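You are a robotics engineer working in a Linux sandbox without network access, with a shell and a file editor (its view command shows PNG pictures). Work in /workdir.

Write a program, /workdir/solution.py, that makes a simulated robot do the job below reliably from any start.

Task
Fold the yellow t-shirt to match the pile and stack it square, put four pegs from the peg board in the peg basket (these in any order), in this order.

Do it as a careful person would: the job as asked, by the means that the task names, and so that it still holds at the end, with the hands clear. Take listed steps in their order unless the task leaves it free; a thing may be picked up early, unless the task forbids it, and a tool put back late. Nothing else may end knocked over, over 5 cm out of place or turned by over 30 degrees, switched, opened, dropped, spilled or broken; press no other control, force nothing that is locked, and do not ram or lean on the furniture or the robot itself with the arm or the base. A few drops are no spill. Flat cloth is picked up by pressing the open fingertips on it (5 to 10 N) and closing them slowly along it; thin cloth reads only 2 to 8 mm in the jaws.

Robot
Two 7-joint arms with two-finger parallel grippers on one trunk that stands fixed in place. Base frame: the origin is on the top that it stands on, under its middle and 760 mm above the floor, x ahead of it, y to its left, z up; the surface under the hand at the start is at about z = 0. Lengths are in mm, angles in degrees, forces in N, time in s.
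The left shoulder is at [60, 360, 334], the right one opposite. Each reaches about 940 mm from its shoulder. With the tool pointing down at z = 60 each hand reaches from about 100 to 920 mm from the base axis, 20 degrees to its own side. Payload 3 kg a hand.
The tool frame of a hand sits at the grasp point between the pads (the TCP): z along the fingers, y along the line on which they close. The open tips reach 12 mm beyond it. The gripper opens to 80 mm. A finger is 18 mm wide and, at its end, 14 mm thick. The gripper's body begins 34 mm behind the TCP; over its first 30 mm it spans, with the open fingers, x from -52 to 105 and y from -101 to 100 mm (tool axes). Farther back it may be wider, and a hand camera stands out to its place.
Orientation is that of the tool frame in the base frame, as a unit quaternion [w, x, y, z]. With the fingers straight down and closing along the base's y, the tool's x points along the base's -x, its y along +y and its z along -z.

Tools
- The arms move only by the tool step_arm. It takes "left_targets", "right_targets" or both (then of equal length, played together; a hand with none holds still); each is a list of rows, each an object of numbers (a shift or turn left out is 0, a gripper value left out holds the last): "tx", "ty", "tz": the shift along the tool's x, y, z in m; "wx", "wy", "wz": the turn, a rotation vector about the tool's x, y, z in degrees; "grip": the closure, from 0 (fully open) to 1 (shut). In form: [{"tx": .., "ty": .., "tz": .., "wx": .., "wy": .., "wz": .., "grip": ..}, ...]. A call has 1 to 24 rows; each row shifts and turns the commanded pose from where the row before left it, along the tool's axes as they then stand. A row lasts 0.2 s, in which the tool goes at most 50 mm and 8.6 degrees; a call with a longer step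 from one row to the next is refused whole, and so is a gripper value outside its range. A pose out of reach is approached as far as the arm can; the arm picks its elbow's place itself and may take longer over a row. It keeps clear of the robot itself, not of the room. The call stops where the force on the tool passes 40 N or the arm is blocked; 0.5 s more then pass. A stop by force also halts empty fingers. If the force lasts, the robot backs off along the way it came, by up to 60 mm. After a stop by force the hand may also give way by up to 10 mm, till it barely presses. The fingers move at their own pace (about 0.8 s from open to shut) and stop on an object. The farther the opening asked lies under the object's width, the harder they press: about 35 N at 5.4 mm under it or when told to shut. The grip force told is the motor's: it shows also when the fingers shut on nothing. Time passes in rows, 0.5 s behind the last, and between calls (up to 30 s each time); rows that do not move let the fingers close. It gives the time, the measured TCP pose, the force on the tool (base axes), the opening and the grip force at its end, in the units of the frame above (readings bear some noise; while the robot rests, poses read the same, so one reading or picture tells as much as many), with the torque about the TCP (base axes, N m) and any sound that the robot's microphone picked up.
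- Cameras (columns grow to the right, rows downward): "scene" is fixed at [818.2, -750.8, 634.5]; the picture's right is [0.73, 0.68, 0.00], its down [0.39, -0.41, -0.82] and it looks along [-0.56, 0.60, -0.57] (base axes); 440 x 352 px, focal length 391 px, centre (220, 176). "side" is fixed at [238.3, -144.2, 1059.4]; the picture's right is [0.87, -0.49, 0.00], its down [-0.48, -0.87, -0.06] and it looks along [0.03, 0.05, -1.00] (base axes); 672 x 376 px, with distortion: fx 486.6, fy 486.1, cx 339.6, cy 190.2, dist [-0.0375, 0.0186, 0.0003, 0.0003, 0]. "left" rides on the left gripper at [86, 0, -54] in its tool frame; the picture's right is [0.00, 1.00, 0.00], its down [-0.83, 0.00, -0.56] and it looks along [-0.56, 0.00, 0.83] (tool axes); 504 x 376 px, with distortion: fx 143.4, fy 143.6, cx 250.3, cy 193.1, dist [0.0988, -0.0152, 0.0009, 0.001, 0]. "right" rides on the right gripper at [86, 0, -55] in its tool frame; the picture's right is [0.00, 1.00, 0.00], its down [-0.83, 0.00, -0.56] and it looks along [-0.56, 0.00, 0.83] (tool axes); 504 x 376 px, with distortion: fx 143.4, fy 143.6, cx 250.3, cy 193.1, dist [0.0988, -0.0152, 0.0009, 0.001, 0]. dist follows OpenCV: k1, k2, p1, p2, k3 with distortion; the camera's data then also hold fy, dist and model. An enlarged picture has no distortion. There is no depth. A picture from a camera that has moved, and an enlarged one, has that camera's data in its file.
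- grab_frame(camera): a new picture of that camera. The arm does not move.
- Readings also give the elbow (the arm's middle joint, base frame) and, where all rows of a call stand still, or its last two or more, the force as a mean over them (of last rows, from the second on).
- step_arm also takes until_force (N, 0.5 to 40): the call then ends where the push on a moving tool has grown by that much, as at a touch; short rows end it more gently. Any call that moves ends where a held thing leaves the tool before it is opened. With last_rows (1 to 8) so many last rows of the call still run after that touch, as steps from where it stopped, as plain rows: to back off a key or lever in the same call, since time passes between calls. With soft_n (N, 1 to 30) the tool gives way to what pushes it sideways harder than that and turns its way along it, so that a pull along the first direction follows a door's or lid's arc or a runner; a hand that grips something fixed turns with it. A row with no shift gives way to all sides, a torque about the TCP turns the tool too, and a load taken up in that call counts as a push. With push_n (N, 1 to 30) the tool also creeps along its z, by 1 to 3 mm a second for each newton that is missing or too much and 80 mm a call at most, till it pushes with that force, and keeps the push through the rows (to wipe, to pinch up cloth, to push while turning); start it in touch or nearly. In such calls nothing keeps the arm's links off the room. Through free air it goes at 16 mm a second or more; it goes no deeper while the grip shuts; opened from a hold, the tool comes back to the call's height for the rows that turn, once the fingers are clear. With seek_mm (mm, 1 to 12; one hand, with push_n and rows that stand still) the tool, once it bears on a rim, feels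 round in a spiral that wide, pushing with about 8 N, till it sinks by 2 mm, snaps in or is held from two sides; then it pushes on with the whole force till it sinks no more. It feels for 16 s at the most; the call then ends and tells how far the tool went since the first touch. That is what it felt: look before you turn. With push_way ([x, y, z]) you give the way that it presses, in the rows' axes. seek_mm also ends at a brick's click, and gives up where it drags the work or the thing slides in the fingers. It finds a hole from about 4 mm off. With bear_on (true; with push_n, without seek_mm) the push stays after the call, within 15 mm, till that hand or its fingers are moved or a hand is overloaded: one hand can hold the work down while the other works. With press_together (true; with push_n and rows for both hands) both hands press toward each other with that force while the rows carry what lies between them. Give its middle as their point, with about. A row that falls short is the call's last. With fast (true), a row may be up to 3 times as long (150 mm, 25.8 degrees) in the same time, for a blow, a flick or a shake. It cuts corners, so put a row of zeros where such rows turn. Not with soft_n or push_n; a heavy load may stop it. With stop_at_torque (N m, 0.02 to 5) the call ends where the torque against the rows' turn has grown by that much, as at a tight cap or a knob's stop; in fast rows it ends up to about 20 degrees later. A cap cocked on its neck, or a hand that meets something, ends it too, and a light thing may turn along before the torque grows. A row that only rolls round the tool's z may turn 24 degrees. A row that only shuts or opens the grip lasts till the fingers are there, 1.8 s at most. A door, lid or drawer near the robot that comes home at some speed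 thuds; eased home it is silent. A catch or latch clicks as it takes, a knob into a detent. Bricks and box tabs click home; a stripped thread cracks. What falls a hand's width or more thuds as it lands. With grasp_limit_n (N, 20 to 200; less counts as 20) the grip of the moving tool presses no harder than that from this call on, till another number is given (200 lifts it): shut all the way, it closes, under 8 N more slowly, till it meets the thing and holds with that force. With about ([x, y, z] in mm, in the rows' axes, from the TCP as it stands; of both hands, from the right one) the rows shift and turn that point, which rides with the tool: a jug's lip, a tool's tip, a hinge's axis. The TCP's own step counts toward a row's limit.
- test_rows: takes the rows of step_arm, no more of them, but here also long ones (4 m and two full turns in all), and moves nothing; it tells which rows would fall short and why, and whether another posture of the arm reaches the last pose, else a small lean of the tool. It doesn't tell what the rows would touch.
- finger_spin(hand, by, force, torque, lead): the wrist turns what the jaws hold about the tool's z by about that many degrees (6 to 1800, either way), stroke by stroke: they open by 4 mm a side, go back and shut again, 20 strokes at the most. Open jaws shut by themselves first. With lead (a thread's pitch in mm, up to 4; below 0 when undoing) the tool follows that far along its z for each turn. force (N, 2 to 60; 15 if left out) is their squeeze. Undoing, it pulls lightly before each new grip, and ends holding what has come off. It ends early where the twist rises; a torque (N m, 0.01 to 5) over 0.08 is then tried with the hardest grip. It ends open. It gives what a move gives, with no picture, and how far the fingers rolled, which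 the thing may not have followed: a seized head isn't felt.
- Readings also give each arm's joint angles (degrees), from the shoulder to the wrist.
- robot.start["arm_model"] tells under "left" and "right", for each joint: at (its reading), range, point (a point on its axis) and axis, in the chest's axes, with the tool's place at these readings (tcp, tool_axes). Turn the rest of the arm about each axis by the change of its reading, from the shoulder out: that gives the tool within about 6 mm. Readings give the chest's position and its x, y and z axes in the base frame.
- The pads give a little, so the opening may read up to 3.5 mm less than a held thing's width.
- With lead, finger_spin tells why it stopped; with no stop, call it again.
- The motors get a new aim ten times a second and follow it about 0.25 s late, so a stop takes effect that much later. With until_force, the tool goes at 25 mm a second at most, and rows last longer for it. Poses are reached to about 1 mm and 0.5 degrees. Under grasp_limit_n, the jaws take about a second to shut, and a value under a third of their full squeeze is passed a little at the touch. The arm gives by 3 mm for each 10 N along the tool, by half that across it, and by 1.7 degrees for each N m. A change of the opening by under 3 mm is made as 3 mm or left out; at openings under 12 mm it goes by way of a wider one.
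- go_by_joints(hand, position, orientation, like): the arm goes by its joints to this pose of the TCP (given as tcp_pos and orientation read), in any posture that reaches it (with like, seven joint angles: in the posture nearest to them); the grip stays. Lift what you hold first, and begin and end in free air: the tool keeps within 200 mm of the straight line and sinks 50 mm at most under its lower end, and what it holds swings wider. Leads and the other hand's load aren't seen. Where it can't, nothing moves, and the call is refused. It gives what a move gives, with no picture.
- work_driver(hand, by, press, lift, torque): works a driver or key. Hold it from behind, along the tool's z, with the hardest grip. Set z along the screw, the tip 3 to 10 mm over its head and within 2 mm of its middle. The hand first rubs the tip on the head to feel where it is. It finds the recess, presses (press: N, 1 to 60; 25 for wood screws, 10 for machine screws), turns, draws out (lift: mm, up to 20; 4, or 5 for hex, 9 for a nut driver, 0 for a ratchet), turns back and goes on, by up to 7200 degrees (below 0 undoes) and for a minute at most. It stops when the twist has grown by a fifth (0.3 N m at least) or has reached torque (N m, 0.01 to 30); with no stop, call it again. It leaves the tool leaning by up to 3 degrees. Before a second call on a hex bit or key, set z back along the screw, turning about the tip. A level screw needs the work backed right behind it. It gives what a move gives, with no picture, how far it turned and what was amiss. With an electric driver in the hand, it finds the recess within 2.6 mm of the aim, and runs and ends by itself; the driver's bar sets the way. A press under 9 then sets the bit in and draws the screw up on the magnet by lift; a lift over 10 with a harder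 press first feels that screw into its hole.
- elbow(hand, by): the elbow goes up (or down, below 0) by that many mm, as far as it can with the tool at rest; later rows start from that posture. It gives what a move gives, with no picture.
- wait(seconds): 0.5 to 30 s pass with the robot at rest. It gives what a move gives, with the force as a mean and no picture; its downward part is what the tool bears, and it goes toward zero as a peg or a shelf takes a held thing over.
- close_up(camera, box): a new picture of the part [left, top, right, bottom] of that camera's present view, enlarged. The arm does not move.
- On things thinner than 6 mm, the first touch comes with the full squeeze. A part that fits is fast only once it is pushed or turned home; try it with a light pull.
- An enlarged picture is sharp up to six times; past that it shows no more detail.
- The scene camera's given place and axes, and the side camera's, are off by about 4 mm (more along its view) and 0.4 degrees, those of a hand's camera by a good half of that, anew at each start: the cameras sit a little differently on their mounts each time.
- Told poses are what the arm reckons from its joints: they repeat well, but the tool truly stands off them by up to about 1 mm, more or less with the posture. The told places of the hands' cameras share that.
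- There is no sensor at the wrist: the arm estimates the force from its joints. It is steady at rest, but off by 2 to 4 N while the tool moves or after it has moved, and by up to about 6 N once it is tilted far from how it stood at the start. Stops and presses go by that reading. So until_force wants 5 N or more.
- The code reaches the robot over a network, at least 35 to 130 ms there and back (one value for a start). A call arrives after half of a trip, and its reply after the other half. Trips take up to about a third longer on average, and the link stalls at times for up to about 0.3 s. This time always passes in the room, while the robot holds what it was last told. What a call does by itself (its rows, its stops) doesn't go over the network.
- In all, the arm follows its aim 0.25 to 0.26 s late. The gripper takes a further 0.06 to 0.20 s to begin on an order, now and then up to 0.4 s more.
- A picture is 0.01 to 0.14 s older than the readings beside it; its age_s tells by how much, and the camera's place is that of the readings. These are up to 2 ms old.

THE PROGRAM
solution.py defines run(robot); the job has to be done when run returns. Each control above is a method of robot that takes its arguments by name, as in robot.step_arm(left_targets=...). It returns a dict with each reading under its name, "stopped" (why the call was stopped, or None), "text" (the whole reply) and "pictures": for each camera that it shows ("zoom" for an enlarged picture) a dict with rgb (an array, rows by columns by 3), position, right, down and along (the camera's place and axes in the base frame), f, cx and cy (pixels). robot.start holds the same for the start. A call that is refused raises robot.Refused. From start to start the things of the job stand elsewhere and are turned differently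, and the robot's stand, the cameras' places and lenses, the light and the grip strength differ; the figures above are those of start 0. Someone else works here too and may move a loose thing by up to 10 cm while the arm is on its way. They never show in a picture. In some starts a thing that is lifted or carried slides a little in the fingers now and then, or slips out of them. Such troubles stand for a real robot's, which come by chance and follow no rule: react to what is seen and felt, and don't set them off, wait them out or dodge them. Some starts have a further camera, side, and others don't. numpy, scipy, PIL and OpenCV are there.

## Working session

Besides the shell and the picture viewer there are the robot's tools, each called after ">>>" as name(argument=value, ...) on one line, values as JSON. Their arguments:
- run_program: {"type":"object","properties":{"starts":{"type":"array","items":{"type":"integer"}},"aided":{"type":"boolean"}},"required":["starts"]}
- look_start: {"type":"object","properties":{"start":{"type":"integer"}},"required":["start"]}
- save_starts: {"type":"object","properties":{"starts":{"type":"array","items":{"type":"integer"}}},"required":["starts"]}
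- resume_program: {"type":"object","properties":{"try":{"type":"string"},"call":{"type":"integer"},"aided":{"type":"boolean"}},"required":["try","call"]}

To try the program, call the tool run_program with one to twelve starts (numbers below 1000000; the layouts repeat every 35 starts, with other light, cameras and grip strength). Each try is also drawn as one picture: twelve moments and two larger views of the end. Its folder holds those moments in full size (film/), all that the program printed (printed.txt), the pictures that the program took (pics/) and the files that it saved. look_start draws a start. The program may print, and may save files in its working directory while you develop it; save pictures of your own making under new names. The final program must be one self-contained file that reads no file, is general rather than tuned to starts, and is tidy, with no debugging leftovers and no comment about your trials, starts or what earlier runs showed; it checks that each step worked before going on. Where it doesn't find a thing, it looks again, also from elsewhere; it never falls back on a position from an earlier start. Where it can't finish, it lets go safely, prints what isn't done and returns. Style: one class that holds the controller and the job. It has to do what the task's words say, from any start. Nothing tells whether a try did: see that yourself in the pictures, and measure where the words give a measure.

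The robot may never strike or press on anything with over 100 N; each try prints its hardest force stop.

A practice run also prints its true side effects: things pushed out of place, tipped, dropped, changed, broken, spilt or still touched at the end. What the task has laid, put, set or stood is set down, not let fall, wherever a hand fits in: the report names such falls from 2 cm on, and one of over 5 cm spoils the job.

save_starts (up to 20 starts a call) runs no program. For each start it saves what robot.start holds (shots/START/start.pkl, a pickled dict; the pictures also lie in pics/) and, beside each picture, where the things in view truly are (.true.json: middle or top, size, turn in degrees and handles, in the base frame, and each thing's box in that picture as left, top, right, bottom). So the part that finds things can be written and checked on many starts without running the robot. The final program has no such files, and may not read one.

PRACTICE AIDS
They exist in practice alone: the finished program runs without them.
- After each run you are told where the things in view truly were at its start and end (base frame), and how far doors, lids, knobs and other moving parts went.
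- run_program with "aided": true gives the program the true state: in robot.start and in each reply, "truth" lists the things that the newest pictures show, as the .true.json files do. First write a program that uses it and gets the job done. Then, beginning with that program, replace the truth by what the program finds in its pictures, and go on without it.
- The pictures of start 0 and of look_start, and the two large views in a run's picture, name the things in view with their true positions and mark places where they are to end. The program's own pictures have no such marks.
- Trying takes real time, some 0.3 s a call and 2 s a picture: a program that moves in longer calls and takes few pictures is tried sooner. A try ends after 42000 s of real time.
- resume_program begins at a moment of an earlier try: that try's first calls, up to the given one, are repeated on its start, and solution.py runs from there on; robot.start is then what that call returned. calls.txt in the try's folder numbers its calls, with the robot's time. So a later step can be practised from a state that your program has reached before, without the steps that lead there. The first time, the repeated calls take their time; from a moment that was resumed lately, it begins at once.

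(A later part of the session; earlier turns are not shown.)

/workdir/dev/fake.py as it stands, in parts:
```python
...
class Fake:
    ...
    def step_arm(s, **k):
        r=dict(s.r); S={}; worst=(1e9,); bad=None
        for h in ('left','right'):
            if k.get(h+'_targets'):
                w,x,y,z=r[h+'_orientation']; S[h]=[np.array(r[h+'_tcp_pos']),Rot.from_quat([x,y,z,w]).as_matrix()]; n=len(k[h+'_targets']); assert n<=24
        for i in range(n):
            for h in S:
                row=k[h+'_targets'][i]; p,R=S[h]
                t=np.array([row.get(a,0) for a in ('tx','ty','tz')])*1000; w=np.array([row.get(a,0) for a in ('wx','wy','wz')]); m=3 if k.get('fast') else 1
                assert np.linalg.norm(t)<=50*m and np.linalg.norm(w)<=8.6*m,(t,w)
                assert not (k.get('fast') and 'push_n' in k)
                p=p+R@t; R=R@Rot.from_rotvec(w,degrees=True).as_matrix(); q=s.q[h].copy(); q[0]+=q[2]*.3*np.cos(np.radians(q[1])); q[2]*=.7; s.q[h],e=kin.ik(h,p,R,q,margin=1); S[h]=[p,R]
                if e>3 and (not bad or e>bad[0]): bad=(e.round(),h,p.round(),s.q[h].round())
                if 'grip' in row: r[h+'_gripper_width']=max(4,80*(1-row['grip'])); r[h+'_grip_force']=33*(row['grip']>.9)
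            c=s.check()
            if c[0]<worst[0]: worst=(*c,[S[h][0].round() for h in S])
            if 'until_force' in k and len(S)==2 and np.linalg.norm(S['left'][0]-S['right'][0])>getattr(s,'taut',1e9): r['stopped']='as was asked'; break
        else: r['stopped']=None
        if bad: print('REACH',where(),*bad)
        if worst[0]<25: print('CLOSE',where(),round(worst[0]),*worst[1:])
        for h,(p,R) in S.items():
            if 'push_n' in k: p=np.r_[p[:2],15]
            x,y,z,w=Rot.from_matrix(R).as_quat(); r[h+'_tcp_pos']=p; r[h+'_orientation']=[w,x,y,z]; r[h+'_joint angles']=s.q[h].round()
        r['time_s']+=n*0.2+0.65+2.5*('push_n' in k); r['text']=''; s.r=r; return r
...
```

```bash
cd /workdir; sed -i "s/r\['stopped'\]='as was asked'/r['stopped']='the force on the tool changed as was asked'/" dev/fake.py; python3 tmp/dry10.py 2>&1 | grep -v JOINTS | tail -22; grep -h -o "stopped in row [0-9]* ([a-z ]*): [a-z ()]*" runs/01[5-8]_start*/log.txt | sed 's/.*): //' | sort | uniq -c
```

```text
CLOSE lay_on_pile 16 arms L2 R3 [array([306., 517., 323.]), array([247., 386., 323.])]
CLOSE lay_on_pile 19 arms L2 R3 [array([503., 430., 108.]), array([444., 298., 108.])]
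CLOSE lay_on_pile>set_jaws 20 arms L2 R3 [array([515., 424.,  94.]), array([457., 293.,  94.])]
CLOSE lay_on_pile 15 arms L2 R3 [array([446., 455., 300.]), array([387., 324., 300.])]
stack 163.75
back 180.24999999999997
== 4 570.0 (np.float64(-240.0), np.float64(252.0))
spread 25.400000000000002
turn 42.25 [array([249.91083992, -92.99993529]), array([530.08919567, -92.99989449])]
lay 62.349999999999994 [array([192.00024717, 145.99999485]), array([ 192.00027769, -145.99984638])]
lay2 83.04999999999998 [array([191.99990647, 146.00046457]), array([ 191.99982922, -146.00041094])]
flips 121.74999999999994
stack 164.34999999999994
back 180.6499999999999
== 19 624.0 (np.float64(-280.0), np.float64(146.0))
spread 25.000000000000004
turn 41.65 [array([530.08929269,  35.00001688]), array([249.91092556,  34.99993164])]
lay 61.55 [array([237.35258215, 143.78183845]), array([ 186.64753123, -143.78178888])]
lay2 79.8 [array([237.35244683, 143.78167468]), array([ 186.64760168, -143.78149415])]
flips 121.64999999999996
stack 165.84999999999994
back 182.7499999999999
      6 the arm was blocked (arm near the other arm)
    462 the force on the tool changed by as much as was asked
     16 the force on the tool passed its limit at 
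     10 the held thing left the tool
```

>>> run_program(starts=[2,4,5,6,7,9,21,13,14,16,17,20], aided=true)

```text
start 2: the program ran to its end; ended at 560 s after 245 calls; force stops 0; side effects: none; picture: runs/019_start2/film.png
truly, at the start (base frame, mm): yellow t-shirt middle [386.0, -47.0, 30.0], its own corners (two of the hem, then the upper outer ends) [[315.0, -55.0, 2.0], [370.0, -49.0, 1.0], [422.0, -149.0, 1.0], [326.0, 28.0, 1.0]], the middle of its top edge [473.0, -74.0, 4.0], 20% lying open; peg middle [248.0, -344.0, 16.0], turned -82.0 degrees; peg basket top [553.0, -372.0, 5.0], turned 89.0 degrees; peg middle [314.0, -383.0, 18.0], turned 56.0 degrees; peg middle [322.0, -506.0, 8.0], turned 147.0 degrees; peg middle [351.0, -410.0, 18.0], turned 51.0 degrees; peg board middle [332.0, -396.0, 5.0], turned 54.0 degrees; peg basket middle [553.0, -372.0, 25.0], turned 89.0 degrees
truly, at the end (base frame, mm): yellow t-shirt middle [419.0, 311.0, 68.0], its own corners (two of the hem, then the upper outer ends) [[349.0, 261.0, 56.0], [352.0, 371.0, 61.0], [353.0, 357.0, 73.0], [389.0, 278.0, 63.0]], the middle of its top edge [292.0, 308.0, 53.0], 27% lying open; peg middle [248.0, -344.0, 16.0], turned -82.0 degrees; peg basket top [553.0, -372.0, 5.0], turned 89.0 degrees; peg middle [314.0, -383.0, 18.0], turned 56.0 degrees; peg middle [322.0, -506.0, 8.0], turned 147.0 degrees; peg middle [351.0, -410.0, 18.0], turned 51.0 degrees; folded blue t-shirt middle [391.0, 307.0, 41.0], turned 89.0 degrees; folded white t-shirt middle [389.0, 314.0, 20.0], turned 87.0 degrees; peg board middle [332.0, -396.0, 5.0], turned 54.0 degrees; linen board middle [391.0, 310.0, 5.0], turned 88.0 degrees; peg basket middle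 [553.0, -372.0, 25.0], turned 89.0 degrees; wooden tea box lid middle [250.0, 614.0, 71.0], turned to -0.0 degrees (shut 0.0, open 105.0); wooden tea box middle [250.0, 615.0, 34.0], turned 0.0 degrees
truly, parts that move: wooden tea box lid turns from 0 (shut) to 105 (open) degrees: -0 at the start, -0 to -0 on the way, -0 at the end

start 4: the program ran to its end; ended at 677 s after 290 calls; force stops 4, the hardest at 60 N; side effects: none; picture: runs/019_start4/film.png
truly, at the start (base frame, mm): yellow t-shirt middle [326.0, 6.0, 30.0], its own corners (two of the hem, then the upper outer ends) [[342.0, 43.0, 1.0], [345.0, -9.0, 1.0], [346.0, -107.0, 1.0], [267.0, 46.0, 1.0]], the middle of its top edge [340.0, -13.0, 46.0], 20% lying open; peg middle [271.0, -302.0, 18.0], turned 84.0 degrees; peg basket top [490.0, -370.0, 5.0], turned 84.0 degrees; peg middle [317.0, -309.0, 18.0], turned 79.0 degrees; peg middle [204.0, -263.0, 17.0], turned 175.0 degrees; peg middle [362.0, -316.0, 18.0], turned 86.0 degrees; peg basket middle [490.0, -370.0, 25.0], turned 84.0 degrees; peg board middle [294.0, -306.0, 5.0], turned 82.0 degrees; folded blue t-shirt middle [370.0, 366.0, 41.0], turned 104.0 degrees; folded white t-shirt middle [366.0, 364.0, 20.0], turned 103.0 degrees
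truly, at the end (base frame, mm): yellow t-shirt middle [430.0, 13.0, 24.0], its own corners (two of the hem, then the upper outer ends) [[409.0, -46.0, 6.0], [427.0, 74.0, 6.0], [394.0, 59.0, 1.0], [407.0, -12.0, 1.0]], the middle of its top edge [306.0, 37.0, 2.0], 26% lying open; peg middle [271.0, -302.0, 18.0], turned 84.0 degrees; peg basket top [490.0, -370.0, 5.0], turned 84.0 degrees; peg middle [317.0, -309.0, 18.0], turned 79.0 degrees; peg middle [204.0, -263.0, 17.0], turned 175.0 degrees; peg middle [362.0, -316.0, 18.0], turned 86.0 degrees; folded blue t-shirt middle [370.0, 366.0, 41.0], turned 104.0 degrees; folded white t-shirt middle [366.0, 364.0, 20.0], turned 103.0 degrees; linen board middle [369.0, 368.0, 5.0], turned 103.0 degrees; peg basket middle [490.0, -370.0, 25.0], turned 84.0 degrees; peg board middle [294.0, -306.0, 5.0], turned 82.0 degrees; wooden tea box lid middle [200.0, 664.0, 71.0], turned to -0.0 degrees (shut 0.0, open 105.0)
truly, parts that move: wooden tea box lid turns from 0 (shut) to 105 (open) degrees: -0 at the start, -0 to -0 on the way, -0 at the end

start 5: the program ran to its end; ended at 472 s after 224 calls; force stops 1, the hardest at 49 N; side effects: none; picture: runs/019_start5/film.png
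truly, at the start (base frame, mm): yellow t-shirt middle [376.0, -44.0, 30.0], its own corners (two of the hem, then the upper outer ends) [[392.0, -7.0, 1.0], [395.0, -59.0, 1.0], [396.0, -157.0, 1.0], [317.0, -4.0, 1.0]], the middle of its top edge [390.0, -63.0, 46.0], 20% lying open; peg middle [355.0, -380.0, 18.0], turned 90.0 degrees; peg basket top [534.0, -352.0, 5.0], turned 89.0 degrees; peg middle [242.0, -381.0, 18.0], turned -171.0 degrees; peg middle [403.0, -332.0, 18.0], turned -107.0 degrees; peg middle [309.0, -382.0, 18.0], turned 95.0 degrees; peg basket middle [534.0, -352.0, 25.0], turned 89.0 degrees; peg board middle [332.0, -381.0, 5.0], turned 93.0 degrees
truly, at the end (base frame, mm): yellow t-shirt middle [447.0, 281.0, 67.0], its own corners (two of the hem, then the upper outer ends) [[457.0, 171.0, 13.0], [385.0, 309.0, 62.0], [404.0, 316.0, 67.0], [434.0, 162.0, 54.0]], the middle of its top edge [319.0, 260.0, 54.0], 32% lying open; peg middle [355.0, -380.0, 18.0], turned 90.0 degrees; peg basket top [534.0, -351.0, 5.0], turned 89.0 degrees; peg middle [242.0, -381.0, 18.0], turned -171.0 degrees; peg middle [403.0, -332.0, 18.0], turned -107.0 degrees; peg middle [309.0, -382.0, 18.0], turned 95.0 degrees; folded blue t-shirt middle [431.0, 279.0, 41.0], turned 117.0 degrees; peg board middle [332.0, -381.0, 5.0], turned 93.0 degrees; folded white t-shirt middle [427.0, 286.0, 20.0], turned 115.0 degrees; peg basket middle [534.0, -351.0, 25.0], turned 89.0 degrees; linen board middle [429.0, 281.0, 5.0], turned 116.0 degrees; wooden tea box lid middle [250.0, 614.0, 71.0], turned to -0.0 degrees (shut 0.0, open 105.0); wooden tea box middle [250.0, 615.0, 34.0], turned 0.0 degrees
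truly, parts that move: wooden tea box lid turns from 0 (shut) to 105 (open) degrees: -0 at the start, -0 to -0 on the way, -0 at the end

start 6: the program ran to its end; ended at 724 s after 392 calls; force stops 1, the hardest at 55 N; side effects: none; picture: runs/019_start6/film.png
truly, at the start (base frame, mm): yellow t-shirt middle [378.0, -75.0, 30.0], its own corners (two of the hem, then the upper outer ends) [[362.0, -113.0, 1.0], [359.0, -61.0, 1.0], [358.0, 37.0, 1.0], [437.0, -116.0, 1.0]], the middle of its top edge [364.0, -57.0, 46.0], 20% lying open; peg middle [380.0, -388.0, 18.0], turned 88.0 degrees; peg basket top [535.0, -385.0, 5.0], turned 92.0 degrees; peg middle [335.0, -389.0, 18.0], turned 93.0 degrees; peg middle [426.0, -387.0, 18.0], turned 95.0 degrees; peg middle [264.0, -371.0, 18.0], turned -44.0 degrees; peg basket middle [535.0, -385.0, 25.0], turned 92.0 degrees; peg board middle [357.0, -389.0, 5.0], turned 91.0 degrees; folded blue t-shirt middle [432.0, 319.0, 41.0], turned 108.0 degrees; folded white t-shirt middle [428.0, 321.0, 20.0], turned 107.0 degrees; linen board middle [431.0, 322.0, 5.0], turned 108.0 degrees
truly, at the end (base frame, mm): yellow t-shirt middle [446.0, 320.0, 65.0], its own corners (two of the hem, then the upper outer ends) [[428.0, 246.0, 55.0], [369.0, 409.0, 37.0], [390.0, 327.0, 53.0], [422.0, 243.0, 55.0]], the middle of its top edge [320.0, 273.0, 46.0], 34% lying open; peg middle [393.0, -419.0, 28.0], turned -168.0 degrees; peg basket top [548.0, -385.0, 5.0], turned 94.0 degrees; peg middle [338.0, -385.0, 34.0], turned 90.0 degrees; peg middle [368.0, -389.0, 18.0], turned 78.0 degrees; peg middle [335.0, -389.0, 18.0], turned 94.0 degrees; folded blue t-shirt middle [432.0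, 319.0, 41.0], turned 108.0 degrees; folded white t-shirt middle [428.0, 321.0, 20.0], turned 107.0 degrees; peg board middle [357.0, -389.0, 5.0], turned 91.0 degrees; linen board middle [431.0, 322.0, 5.0], turned 108.0 degrees; peg basket middle [548.0, -385.0, 25.0], turned 94.0 degrees; wooden tea box lid middle [250.0, 614.0, 71.0], turned to -0.0 degrees (shut 0.0, open 105.0); wooden tea box middle [250.0, 615.0, 34.0], turned 0.0 degrees
truly, parts that move: wooden tea box lid turns from 0 (shut) to 105 (open) degrees: -0 at the start, -0 to -0 on the way, -0 at the end
pegs 4

start 7: the program ran to its end; ended at 522 s after 231 calls; force stops 0; side effects: none; picture: runs/019_start7/film.png
truly, at the start (base frame, mm): yellow t-shirt middle [376.0, -44.0, 30.0], its own corners (two of the hem, then the upper outer ends) [[392.0, -7.0, 1.0], [395.0, -59.0, 1.0], [396.0, -157.0, 1.0], [317.0, -4.0, 1.0]], the middle of its top edge [390.0, -63.0, 46.0], 20% lying open; peg middle [357.0, -351.0, 18.0], turned 85.0 degrees; peg basket top [516.0, -412.0, 5.0], turned 90.0 degrees; peg middle [403.0, -352.0, 18.0], turned 92.0 degrees; peg middle [262.0, -387.0, 18.0], turned -90.0 degrees; peg middle [311.0, -349.0, 18.0], turned 90.0 degrees; peg basket middle [516.0, -412.0, 25.0], turned 90.0 degrees; peg board middle [334.0, -350.0, 5.0], turned 88.0 degrees
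truly, at the end (base frame, mm): yellow t-shirt middle [468.0, 285.0, 68.0], its own corners (two of the hem, then the upper outer ends) [[394.0, 274.0, 59.0], [424.0, 357.0, 56.0], [459.0, 360.0, 76.0], [437.0, 240.0, 69.0]], the middle of its top edge [355.0, 341.0, 54.0], 28% lying open; peg middle [357.0, -351.0, 18.0], turned 85.0 degrees; peg basket top [516.0, -412.0, 5.0], turned 90.0 degrees; peg middle [403.0, -352.0, 18.0], turned 92.0 degrees; peg middle [262.0, -387.0, 18.0], turned -90.0 degrees; peg middle [311.0, -349.0, 18.0], turned 90.0 degrees; folded blue t-shirt middle [437.0, 296.0, 41.0], turned 63.0 degrees; folded white t-shirt middle [440.0, 296.0, 20.0], turned 62.0 degrees; peg board middle [334.0, -350.0, 5.0], turned 88.0 degrees; peg basket middle [516.0, -412.0, 25.0], turned 90.0 degrees; linen board middle [438.0, 298.0, 5.0], turned 63.0 degrees; wooden tea box lid middle [250.0, 614.0, 71.0], turned to -0.0 degrees (shut 0.0, open 105.0); wooden tea box middle [250.0, 615.0, 34.0], turned 0.0 degrees
truly, parts that move: wooden tea box lid turns from 0 (shut) to 105 (open) degrees: -0 at the start, -0 to -0 on the way, -0 at the end

start 9: the program ran to its end; ended at 836 s after 320 calls; force stops 5, the hardest at 73 N; side effects: none; picture: runs/019_start9/film.png
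truly, at the start (base frame, mm): yellow t-shirt middle [328.0, 24.0, 30.0], its own corners (two of the hem, then the upper outer ends) [[312.0, -13.0, 1.0], [309.0, 39.0, 1.0], [308.0, 137.0, 1.0], [387.0, -16.0, 1.0]], the middle of its top edge [314.0, 43.0, 46.0], 20% lying open; peg middle [356.0, -240.0, 18.0], turned 102.0 degrees; peg basket top [491.0, -280.0, 5.0], turned 97.0 degrees; peg middle [311.0, -247.0, 18.0], turned 95.0 degrees; peg middle [254.0, -325.0, 18.0], turned -172.0 degrees; peg middle [265.0, -253.0, 18.0], turned 100.0 degrees; peg basket middle [491.0, -280.0, 25.0], turned 97.0 degrees; peg board middle [288.0, -250.0, 5.0], turned 98.0 degrees
truly, at the end (base frame, mm): yellow t-shirt middle [325.0, 385.0, 67.0], its own corners (two of the hem, then the upper outer ends) [[265.0, 331.0, 55.0], [290.0, 442.0, 54.0], [277.0, 463.0, 66.0], [238.0, 350.0, 58.0]], the middle of its top edge [210.0, 448.0, 36.0], 32% lying open; peg middle [356.0, -240.0, 18.0], turned 102.0 degrees; peg basket top [491.0, -280.0, 5.0], turned 97.0 degrees; peg middle [311.0, -247.0, 18.0], turned 95.0 degrees; peg middle [260.0, -344.0, 8.0], turned -163.0 degrees; peg middle [265.0, -253.0, 18.0], turned 100.0 degrees; folded blue t-shirt middle [320.0, 387.0, 41.0], turned 73.0 degrees; folded white t-shirt middle [321.0, 393.0, 20.0], turned 72.0 degrees; linen board middle [321.0, 390.0, 5.0], turned 72.0 degrees; peg basket middle [491.0, -280.0, 25.0], turned 97.0 degrees; peg board middle [288.0, -250.0, 5.0], turned 98.0 degrees
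truly, parts that move: wooden tea box lid turns from 0 (shut) to 105 (open) degrees: -0 at the start, -0 to -0 on the way, -0 at the end

start 21: the program ran to its end; ended at 798 s after 366 calls; force stops 3, the hardest at 52 N; side effects: none; picture: runs/019_start21/film.png
truly, at the start (base frame, mm): yellow t-shirt middle [378.0, 25.0, 30.0], its own corners (two of the hem, then the upper outer ends) [[362.0, -13.0, 1.0], [359.0, 39.0, 1.0], [358.0, 137.0, 1.0], [437.0, -16.0, 1.0]], the middle of its top edge [364.0, 43.0, 46.0], 20% lying open; peg middle [312.0, -292.0, 18.0], turned 84.0 degrees; peg basket top [525.0, -323.0, 5.0], turned 83.0 degrees; peg middle [260.0, -379.0, 8.0], turned -14.0 degrees; peg middle [357.0, -299.0, 18.0], turned 79.0 degrees; peg middle [403.0, -305.0, 18.0], turned 86.0 degrees; peg basket middle [525.0, -323.0, 25.0], turned 83.0 degrees; peg board middle [334.0, -295.0, 5.0], turned 82.0 degrees
truly, at the end (base frame, mm): yellow t-shirt middle [412.0, 388.0, 68.0], its own corners (two of the hem, then the upper outer ends) [[354.0, 347.0, 62.0], [335.0, 414.0, 55.0], [365.0, 411.0, 73.0], [379.0, 371.0, 65.0]], the middle of its top edge [297.0, 333.0, 53.0], 28% lying open; peg middle [312.0, -292.0, 18.0], turned 84.0 degrees; peg basket top [526.0, -323.0, 5.0], turned 83.0 degrees; peg middle [260.0, -379.0, 8.0], turned -14.0 degrees; peg middle [357.0, -299.0, 18.0], turned 79.0 degrees; peg middle [403.0, -305.0, 18.0], turned 86.0 degrees; folded blue t-shirt middle [378.0, 377.0, 41.0], turned 107.0 degrees; folded white t-shirt middle [374.0, 378.0, 20.0], turned 106.0 degrees; linen board middle [377.0, 379.0, 5.0], turned 107.0 degrees; peg board middle [334.0, -295.0, 5.0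], turned 82.0 degrees; peg basket middle [526.0, -323.0, 25.0], turned 83.0 degrees; wooden tea box lid middle [250.0, 714.0, 71.0], turned to -0.0 degrees (shut 0.0, open 105.0)
truly, parts that move: wooden tea box lid turns from 0 (shut) to 105 (open) degrees: -0 at the start, -0 to -0 on the way, -0 at the end

start 13: the program ran to its end; ended at 570 s after 245 calls; force stops 0; side effects: none; picture: runs/019_start13/film.png
truly, at the start (base frame, mm): yellow t-shirt middle [376.0, -44.0, 30.0], its own corners (two of the hem, then the upper outer ends) [[392.0, -7.0, 1.0], [395.0, -59.0, 1.0], [396.0, -157.0, 1.0], [317.0, -4.0, 1.0]], the middle of its top edge [390.0, -63.0, 46.0], 20% lying open; peg middle [359.0, -381.0, 18.0], turned 88.0 degrees; peg basket top [517.0, -360.0, 5.0], turned 86.0 degrees; peg middle [248.0, -353.0, 18.0], turned -42.0 degrees; peg middle [313.0, -382.0, 18.0], turned 93.0 degrees; peg middle [405.0, -381.0, 18.0], turned 95.0 degrees; peg basket middle [517.0, -360.0, 25.0], turned 86.0 degrees; peg board middle [336.0, -382.0, 5.0], turned 91.0 degrees
truly, at the end (base frame, mm): yellow t-shirt middle [420.0, -74.0, 30.0], its own corners (two of the hem, then the upper outer ends) [[413.0, -132.0, 2.0], [422.0, -9.0, 2.0], [391.0, -84.0, 1.0], [390.0, -125.0, 15.0]], the middle of its top edge [311.0, -63.0, 2.0], 22% lying open; peg middle [359.0, -381.0, 18.0], turned 88.0 degrees; peg basket top [516.0, -363.0, 5.0], turned 86.0 degrees; peg middle [248.0, -353.0, 18.0], turned -42.0 degrees; peg middle [313.0, -382.0, 18.0], turned 93.0 degrees; peg middle [405.0, -381.0, 18.0], turned 95.0 degrees; folded blue t-shirt middle [420.0, 294.0, 41.0], turned 60.0 degrees; folded white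 t-shirt middle [423.0, 294.0, 20.0], turned 58.0 degrees; peg board middle [336.0, -382.0, 5.0], turned 91.0 degrees; peg basket middle [516.0, -363.0, 25.0], turned 86.0 degrees; linen board middle [421.0, 296.0, 5.0], turned 59.0 degrees; wooden tea box lid middle [250.0, 614.0, 71.0], turned to -0.0 degrees (shut 0.0, open 105.0); wooden tea box middle [250.0, 615.0, 34.0], turned 0.0 degrees
truly, parts that move: wooden tea box lid turns from 0 (shut) to 105 (open) degrees: -0 at the start, -0 to -0 on the way, -0 at the end

start 14: the program ran to its end; ended at 411 s after 209 calls; force stops 0; side effects: none; picture: runs/019_start14/film.png
truly, at the start (base frame, mm): yellow t-shirt middle [378.0, -75.0, 30.0], its own corners (two of the hem, then the upper outer ends) [[362.0, -113.0, 1.0], [359.0, -61.0, 1.0], [358.0, 37.0, 1.0], [437.0, -116.0, 1.0]], the middle of its top edge [364.0, -57.0, 46.0], 20% lying open; peg middle [417.0, -448.0, 18.0], turned -68.0 degrees; peg basket top [534.0, -418.0, 5.0], turned 95.0 degrees; peg middle [276.0, -417.0, 18.0], turned 95.0 degrees; peg middle [321.0, -409.0, 18.0], turned 102.0 degrees; peg middle [367.0, -401.0, 18.0], turned 97.0 degrees; peg board middle [344.0, -405.0, 5.0], turned 100.0 degrees; peg basket middle [534.0, -418.0, 25.0], turned 95.0 degrees; folded blue t-shirt middle [401.0, 284.0, 41.0], turned 84.0 degrees; folded white t-shirt middle [400.0, 294.0, 20.0], turned 83.0 degrees
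truly, at the end (base frame, mm): yellow t-shirt middle [415.0, 281.0, 66.0], its own corners (two of the hem, then the upper outer ends) [[346.0, 237.0, 60.0], [369.0, 376.0, 66.0], [375.0, 316.0, 56.0], [347.0, 249.0, 61.0]], the middle of its top edge [285.0, 304.0, 51.0], 30% lying open; peg middle [561.0, -417.0, 13.0], turned -86.0 degrees; peg basket top [538.0, -418.0, 5.0], turned 95.0 degrees; peg middle [520.0, -425.0, 13.0], turned 96.0 degrees; peg middle [532.0, -399.0, 29.0], turned 4.0 degrees; peg middle [538.0, -441.0, 29.0], turned 4.0 degrees; folded blue t-shirt middle [401.0, 284.0, 41.0], turned 84.0 degrees; peg board middle [344.0, -405.0, 5.0], turned 100.0 degrees; folded white t-shirt middle [400.0, 294.0, 20.0], turned 83.0 degrees; linen board middle [401.0, 286.0, 5.0], turned 83.0 degrees; peg basket middle [538.0, -418.0, 25.0], turned 95.0 degrees; wooden tea box lid middle [250.0, 614.0, 71.0], turned to -0.0 degrees (shut 0.0, open 105.0); wooden tea box middle [250.0, 615.0, 34.0], turned 0.0 degrees
truly, parts that move: wooden tea box lid turns from 0 (shut) to 105 (open) degrees: -0 at the start, -0 to -0 on the way, -0 at the end
pegs 4

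start 16: the program ran to its end; ended at 442 s after 202 calls; force stops 0; side effects: none; picture: runs/019_start16/film.png
truly, at the start (base frame, mm): yellow t-shirt middle [386.0, -47.0, 30.0], its own corners (two of the hem, then the upper outer ends) [[315.0, -55.0, 2.0], [370.0, -49.0, 1.0], [422.0, -149.0, 1.0], [326.0, 28.0, 1.0]], the middle of its top edge [473.0, -74.0, 4.0], 20% lying open; peg middle [249.0, -383.0, 18.0], turned -41.0 degrees; peg basket top [526.0, -424.0, 5.0], turned 81.0 degrees; peg middle [313.0, -368.0, 18.0], turned 97.0 degrees; peg middle [419.0, -392.0, 18.0], turned 79.0 degrees; peg middle [358.0, -364.0, 18.0], turned 92.0 degrees; peg basket middle [526.0, -424.0, 25.0], turned 81.0 degrees; peg board middle [335.0, -366.0, 5.0], turned 95.0 degrees
truly, at the end (base frame, mm): yellow t-shirt middle [409.0, 271.0, 66.0], its own corners (two of the hem, then the upper outer ends) [[323.0, 245.0, 56.0], [345.0, 333.0, 61.0], [381.0, 301.0, 57.0], [376.0, 231.0, 61.0]], the middle of its top edge [290.0, 301.0, 53.0], 27% lying open; peg middle [249.0, -383.0, 18.0], turned -41.0 degrees; peg basket top [526.0, -424.0, 5.0], turned 81.0 degrees; peg middle [313.0, -368.0, 18.0], turned 97.0 degrees; peg middle [419.0, -392.0, 18.0], turned 79.0 degrees; peg middle [358.0, -364.0, 18.0], turned 92.0 degrees; folded blue t-shirt middle [366.0, 277.0, 41.0], turned 78.0 degrees; peg board middle [335.0, -366.0, 5.0], turned 95.0 degrees; folded white t-shirt middle [365.0, 286.0, 20.0], turned 76.0 degrees; peg basket middle [526.0, -424.0, 25.0], turned 81.0 degrees; linen board middle [364.0, 277.0, 5.0], turned 78.0 degrees; wooden tea box lid middle [250.0, 614.0, 71.0], turned to -0.0 degrees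 (shut 0.0, open 105.0); wooden tea box middle [250.0, 615.0, 34.0], turned 0.0 degrees
truly, parts that move: wooden tea box lid turns from 0 (shut) to 105 (open) degrees: -0 at the start, -0 to -0 on the way, -0 at the end

start 17: the program ran to its end; ended at 429 s after 224 calls; force stops 0; side effects: none; picture: runs/019_start17/film.png
truly, at the start (base frame, mm): yellow t-shirt middle [376.0, 6.0, 30.0], its own corners (two of the hem, then the upper outer ends) [[392.0, 43.0, 1.0], [395.0, -9.0, 1.0], [396.0, -107.0, 1.0], [317.0, 46.0, 1.0]], the middle of its top edge [390.0, -13.0, 46.0], 20% lying open; peg middle [359.0, -338.0, 18.0], turned 89.0 degrees; peg basket top [523.0, -361.0, 5.0], turned 87.0 degrees; peg middle [413.0, -315.0, 18.0], turned 102.0 degrees; peg middle [267.0, -341.0, 18.0], turned 87.0 degrees; peg middle [313.0, -340.0, 18.0], turned 94.0 degrees; peg board middle [336.0, -339.0, 5.0], turned 92.0 degrees; peg basket middle [523.0, -361.0, 25.0], turned 87.0 degrees
truly, at the end (base frame, mm): yellow t-shirt middle [383.0, 389.0, 67.0], its own corners (two of the hem, then the upper outer ends) [[324.0, 347.0, 56.0], [309.0, 429.0, 56.0], [334.0, 428.0, 67.0], [366.0, 310.0, 79.0]], the middle of its top edge [262.0, 368.0, 53.0], 29% lying open; peg middle [537.0, -362.0, 13.0], turned 88.0 degrees; peg basket top [521.0, -360.0, 5.0], turned 88.0 degrees; peg middle [495.0, -362.0, 13.0], turned 89.0 degrees; peg middle [518.0, -333.0, 29.0], turned -3.0 degrees; peg middle [519.0, -375.0, 29.0], turned -2.0 degrees; folded blue t-shirt middle [364.0, 386.0, 41.0], turned 100.0 degrees; folded white t-shirt middle [359.0, 385.0, 20.0], turned 99.0 degrees; linen board middle [363.0, 389.0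, 5.0], turned 99.0 degrees; peg board middle [336.0, -339.0, 5.0], turned 92.0 degrees; peg basket middle [521.0, -360.0, 25.0], turned 88.0 degrees; wooden tea box lid middle [250.0, 664.0, 71.0], turned to -0.0 degrees (shut 0.0, open 105.0); wooden tea box middle [250.0, 665.0, 34.0], turned 0.0 degrees
truly, parts that move: wooden tea box lid turns from 0 (shut) to 105 (open) degrees: -0 at the start, -0 to -0 on the way, -0 at the end
pegs 4

start 20: the program ran to its end; ended at 533 s after 235 calls; force stops 0; side effects: none; picture: runs/019_start20/film.png
truly, at the start (base frame, mm): yellow t-shirt middle [376.0, -44.0, 30.0], its own corners (two of the hem, then the upper outer ends) [[392.0, -7.0, 1.0], [395.0, -59.0, 1.0], [396.0, -157.0, 1.0], [317.0, -4.0, 1.0]], the middle of its top edge [390.0, -63.0, 46.0], 20% lying open; peg middle [332.0, -382.0, 18.0], turned 94.0 degrees; peg basket top [547.0, -356.0, 5.0], turned 88.0 degrees; peg middle [424.0, -378.0, 18.0], turned 96.0 degrees; peg middle [378.0, -380.0, 18.0], turned 89.0 degrees; peg middle [261.0, -397.0, 17.0], turned 3.0 degrees; peg basket middle [547.0, -356.0, 25.0], turned 88.0 degrees; peg board middle [355.0, -381.0, 5.0], turned 92.0 degrees; folded blue t-shirt middle [427.0, 318.0, 41.0], turned 81.0 degrees
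truly, at the end (base frame, mm): yellow t-shirt middle [466.0, 302.0, 70.0], its own corners (two of the hem, then the upper outer ends) [[377.0, 293.0, 57.0], [403.0, 352.0, 56.0], [430.0, 343.0, 62.0], [471.0, 275.0, 75.0]], the middle of its top edge [348.0, 319.0, 53.0], 25% lying open; peg middle [332.0, -382.0, 18.0], turned 94.0 degrees; peg basket top [548.0, -356.0, 5.0], turned 87.0 degrees; peg middle [424.0, -378.0, 18.0], turned 96.0 degrees; peg middle [378.0, -380.0, 18.0], turned 89.0 degrees; peg middle [261.0, -397.0, 17.0], turned 3.0 degrees; folded blue t-shirt middle [427.0, 318.0, 41.0], turned 81.0 degrees; folded white t-shirt middle [426.0, 330.0, 20.0], turned 80.0 degrees; peg board middle [355.0, -381.0, 5.0], turned 92.0 degrees; linen board middle [427.0, 321.0, 5.0], turned 81.0 degrees; peg basket middle [548.0, -356.0, 25.0], turned 87.0 degrees; wooden tea box lid middle [250.0, 614.0, 71.0], turned to -0.0 degrees (shut 0.0, open 105.0); wooden tea box middle [250.0, 615.0, 34.0], turned 0.0 degrees
truly, parts that move: wooden tea box lid turns from 0 (shut) to 105 (open) degrees: -0 at the start, -0 to -0 on the way, -0 at the end
```

```bash
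cd /workdir; cat > ov.sh <<'E'
r=$1; shift
for s in "$@"; do echo "== $s: $(grep -o '^\[ *[0-9]*' runs/${r}_start$s/log.txt | tail -1)"; grep -o 'keep [0-9]*_[a-z]*' runs/${r}_start$s/log.txt | sed 's/keep //' | grep -v -E 'pegs|close|recheck|stackr|half|oblique|final|hang|survey|held|pile' | tr '\n' ' '; echo; grep -E 'TROUBLE|RESULT|collar end|    stack |    shape ' runs/${r}_start$s/log.txt | sed -E 's/stopped in row [0-9]+ //; s/\(the readings are.*one//; s/; the commanded.*one//; s/open_out>shake>//; s/^ *shape \[[^]]*\]/  shape/' | cut -c1-150; done
E
bash ov.sh 019 2 4 5 6 7 9 13 14 16 17 20 21
```

```text
== 2: [8089
02_spread 03_hem 04_hem 05_flip 09_flip 11_strip 13_packet 17_stack 21_spread 22_spread 23_sleeves 24_spread 25_sleeves 26_spread 27_sleeves 28_hem 29_hem 30_flip 32_flip 34_strip 36_packet 40_stack 
  shape -10.4 [420.6, 180.9] out 6.6
  shape -11.4 [205.3, 178.6] out 8.3
    collar end [88.0, 82.0]
    stack [6.7, 8.1] 2.5 [218.2, 195.8] edges 18.7 out [13.2, 15.2] red 2308.0 17.1
    TROUBLE a hand cannot get to its place spread>hoist>pinch>travel
  shape -10.6 [421.9, 175.7] out 4.0
  shape -8.1 [204.6, 175.7] out 3.4
    collar end [90.0, 72.0]
    stack [12.3, 3.6] 5.5 [218.4, 187.6] edges 24.6 out [11.4, 12.3] red 2808.0 6.8
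    RESULT False
== 4: [8829
02_spread 03_hem 04_hem 05_hem 06_sleeves 07_hem 08_hem 09_sleeves 10_hem 11_hem 12_sleeves 13_hem 14_hem 15_sleeves 16_sleeves 17_hem 18_hem 19_sleeves 20_hem 21_hem 22_sleeves 23_hem 24_hem 25_sleeves 26_hem 27_flip 29_flip 31_strip 33_packet 
    TROUBLE (left hand): the force on the tool passed its limit at 54 N  blaming>pinch>play
    TROUBLE (left hand): the force on the tool passed its limit at 47 N  blaming>pinch>play
    TROUBLE (left hand): the force on the tool passed its limit at 60 N  blaming>pinch>play
    TROUBLE (left hand): the force on the tool passed its limit at 52 N  lay_by_hem>hoist>go>play
    TROUBLE the shirt does not come open blaming>fold_shirt>open_out
  shape -3.5 [412.4, 175.2] out 4.5
  shape -3.0 [224.2, 172.0] out 4.1
    TROUBLE an arm fell short of its goal blaming>fold_shirt>lay_on_pile>go>play
    RESULT False
== 5: [6568
02_spread 03_spread 04_sleeves 05_hem 06_hem 07_hem 08_flip 12_flip 14_strip 16_packet 20_stack 24_spread 25_sleeves 26_hem 27_flip 30_flip 32_strip 34_packet 38_stack 
    TROUBLE (right hand): the force on the tool passed its limit at 49 N  blaming>pinch>play
  shape -7.7 [431.6, 181.3] out 3.6
  shape -8.7 [212.3, 181.7] out 2.9
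    collar end [88.0, 92.0]
    stack [27.7, -4.7] 2.0 [219.5, 179.3] edges 33.1 out [9.3, 10.5] red 2136.0 1.02
  shape -7.7 [421.4, 189.4] out 6.2
  shape -7.2 [210.1, 188.5] out 4.4
    collar end [106.0, 100.0]
    stack [1.02, -0.77] -6.5 [223.3, 204.4] edges 22.9 out [9.4, 11.8] red 2424.0 9.3
    RESULT False
== 6: [4874
02_spread 03_hem 04_flip 06_flip 09_strip 11_packet 15_stack 
  shape -10.2 [418.5, 187.1] out 7.2
  shape -10.2 [217.5, 180.5] out 4.7
    collar end [118.0, 86.0]
    stack [1.8, 5.5] 1.0 [231.2, 203.7] edges 17.3 out [7.9, 11.5] red 2760.0 5.3
    RESULT True
    TROUBLE the peg is not in the jaws basket_pegs>take_peg
    TROUBLE the peg is not in the jaws basket_pegs>take_peg
    TROUBLE the peg is not in the jaws basket_pegs>take_peg
    TROUBLE the peg is not in the jaws basket_pegs>take_peg
    TROUBLE the peg is not in the jaws basket_pegs>take_peg
    TROUBLE a finger has landed on something basket_pegs>take_peg
    TROUBLE a finger has landed on something basket_pegs>take_peg
    TROUBLE a finger has landed on something basket_pegs>take_peg
    TROUBLE the peg is not in the jaws basket_pegs>take_peg
    TROUBLE a finger has landed on something basket_pegs>take_peg
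    TROUBLE (right hand): the force on the tool passed its limit at 55 N  basket_pegs>take_peg>go>play
    TROUBLE the peg is not in the jaws basket_pegs>take_peg
    TROUBLE the peg is not in the jaws basket_pegs>take_peg
    TROUBLE the peg is not in the jaws basket_pegs>take_peg
== 7: [7466
02_spread 03_spread 04_sleeves 05_hem 06_hem 07_hem 08_flip 12_flip 14_strip 16_packet 20_stack 24_spread 25_spread 26_sleeves 27_hem 28_flip 30_flip 32_strip 34_packet 38_stack 
  shape -8.6 [424.2, 179.7] out 12.4
  shape -8.1 [200.5, 180.6] out 7.0
    collar end [92.0, 100.0]
    stack [21.5, -9.1] -6.0 [204.5, 184.3] edges 41.4 out [13.7, 14.0] red 2072.0 5.5
  shape -8.2 [423.5, 175.4] out 6.8
  shape -7.7 [213.7, 176.4] out 4.0
    collar end [86.0, 80.0]
    stack [20.5, 4.4] -1.5 [224.8, 174.5] edges 23.1 out [8.0, 10.1] red 2296.0 4.1
    RESULT False
== 9: [10689
02_spread 03_spread 04_sleeves 05_spread 06_spread 07_spread 08_hem 09_hem 10_sleeves 11_hem 12_sleeves 13_spread 14_spread 15_hem 16_spread 17_sleeves 18_spread 19_spread 20_sleeves 21_hem 22_hem 23_hem 24_sleeves 25_hem 26_flip 28_flip 30_strip 32_packet 36_stack 
    TROUBLE (left hand): the force on the tool passed its limit at 67 N  blaming>pinch>play
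    TROUBLE (left hand): the force on the tool passed its limit at 60 N  blaming>pinch>play
    TROUBLE (left hand): the force on the tool passed its limit at 73 N  blaming>pinch>play
    TROUBLE the cloth is not caught turn>hoist>pinch
    TROUBLE (left hand): the force on the tool passed its limit at 50 N  turn>hoist>pinch>set_jaws>go>play
    TROUBLE (left hand): the held thing left the tool spread>stretch>go>play
    TROUBLE the shirt does not come open blaming>fold_shirt>open_out
    TROUBLE (right hand): the held thing left the tool spread>stretch>go>play
    TROUBLE (left hand): the force on the tool passed its limit at 51 N  blaming>pinch>play
  shape -2.5 [416.5, 179.1] out 4.9
  shape -1.99 [223.7, 177.5] out 2.8
    collar end [108.0, 102.0]
    stack [-2.8, -4.4] -3.5 [227.0, 190.8] edges 14.6 out [7.3, 14.0] red 3012.0 16.6
    RESULT False
== 13: [7976
02_spread 03_spread 04_sleeves 05_hem 06_hem 07_hem 08_sleeves 09_hem 10_flip 13_flip 15_strip 17_packet 21_stack 25_spread 26_hem 27_sleeves 28_hem 29_flip 33_flip 35_strip 37_packet 
  shape -10.0 [424.9, 180.6] out 4.9
  shape -10.5 [227.3, 180.1] out 5.2
    collar end [112.0, 98.0]
    stack [-2.7, 7.1] 0.5 [225.9, 211.5] edges 21.8 out [7.1, 15.6] red 3044.0 7.8
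  shape -11.2 [421.2, 188.5] out 4.9
  shape -10.2 [217.3, 183.2] out 6.5
    TROUBLE (right hand): the arm was blocked blaming>fold_shirt>lay_on_pile>go>play
    RESULT False
== 14: [4557
02_spread 03_spread 04_sleeves 05_hem 06_hem 07_flip 09_flip 11_strip 13_packet 17_stack 
  shape -12.5 [404.9, 177.2] out 5.2
  shape -12.5 [209.6, 173.3] out 4.7
    collar end [88.0, 80.0]
    stack [0.4, 2.6] 1.5 [227.4, 189.8] edges 8.5 out [5.6, 12.0] red 2804.0 6.0
    RESULT True
== 16: [6460
02_spread 03_hem 04_hem 05_flip 06_flip 08_flip 11_strip 13_packet 17_stack 21_spread 22_sleeves 23_hem 24_flip 26_flip 28_strip 30_packet 34_stack 
    TROUBLE the cloth is not caught fold_side>pinch
  shape -13.0 [408.3, 180.2] out 9.1
  shape -10.0 [210.4, 183.4] out 5.8
    collar end [92.0, 92.0]
    stack [22.7, -1.0] -4.5 [223.3, 183.2] edges 30.6 out [13.6, 8.0] red 2492.0 1.93
  shape -10.0 [422.7, 181.3] out 6.3
  shape -10.5 [205.5, 184.9] out 5.2
    collar end [96.0, 86.0]
    stack [28.6, 4.3] -0.5 [214.9, 181.7] edges 33.9 out [17.0, 7.2] red 2532.0 3.3
    RESULT False
== 17: [4750
02_spread 03_spread 04_spread 05_sleeves 06_hem 07_flip 09_flip 12_strip 14_packet 18_stack 
  shape 1.05 [420.1, 181.2] out 9.9
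  shape 2.5 [204.3, 184.9] out 6.7
    collar end [96.0, 88.0]
    stack [8.1, 7.0] -1.0 [225.5, 187.0] edges 10.5 out [11.8, 6.5] red 2940.0 5.2
    RESULT True
== 20: [7385
02_spread 03_spread 04_spread 05_spread 06_hem 07_flip 10_flip 13_strip 15_packet 19_stack 23_spread 24_spread 25_sleeves 26_hem 27_flip 31_flip 33_strip 35_packet 39_stack 
  shape -10.5 [423.7, 171.2] out 13.9
  shape -9.5 [207.8, 175.3] out 10.3
    collar end [88.0, 72.0]
    stack [11.0, 4.1] -5.5 [224.8, 168.9] edges 22.8 out [8.0, 7.9] red 2928.0 7.4
  shape -10.2 [423.2, 178.5] out 6.3
  shape -11.7 [207.1, 179.1] out 5.5
    collar end [80.0, 94.0]
    stack [26.7, -7.6] 0.0 [205.9, 173.6] edges 35.8 out [13.6, 8.5] red 1936.0 0.04
    RESULT False
== 21: [9798
02_spread 03_sleeves 04_spread 05_spread 06_hem 07_hem 08_hem 09_sleeves 10_hem 11_flip 14_flip 16_strip 18_packet 22_stack 26_spread 27_spread 28_spread 29_sleeves 30_spread 31_spread 32_sleeves 33_hem 34_hem 35_hem 36_flip 39_flip 40_flip 41_flip 42_flip 46_strip 48_packet 52_stack 
    TROUBLE (right hand): the force on the tool passed its limit at 52 N  blaming>pinch>play
    TROUBLE the cloth has slipped spread>hoist>check_hold
    TROUBLE (right hand): the force on the tool passed its limit at 47 N  blaming>pinch>play
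  shape 4.6 [425.1, 176.3] out 10.1
  shape 5.1 [209.4, 179.1] out 8.5
    collar end [68.0, 86.0]
    stack [14.2, -7.6] 7.5 [221.7, 173.7] edges 28.0 out [15.1, 16.4] red 2748.0 1.38
    TROUBLE an arm fell short of its goal spread>hoist>pinch>go>play
    TROUBLE the cloth is not caught spread>hoist>pinch
    TROUBLE (right hand): the force on the tool passed its limit at 46 N  blaming>pinch>go>play
    TROUBLE the cloth is not caught fold_side>pinch
    TROUBLE the cloth is not caught fold_side>pinch
    TROUBLE the cloth is not caught fold_side>pinch
  shape 2.7 [424.1, 182.0] out 9.8
  shape 3.2 [210.6, 185.1] out 3.8
    collar end [78.0, 94.0]
    stack [19.6, -3.9] 5.5 [218.3, 182.0] edges 31.6 out [13.7, 13.4] red 2196.0 7.8
    RESULT False
```

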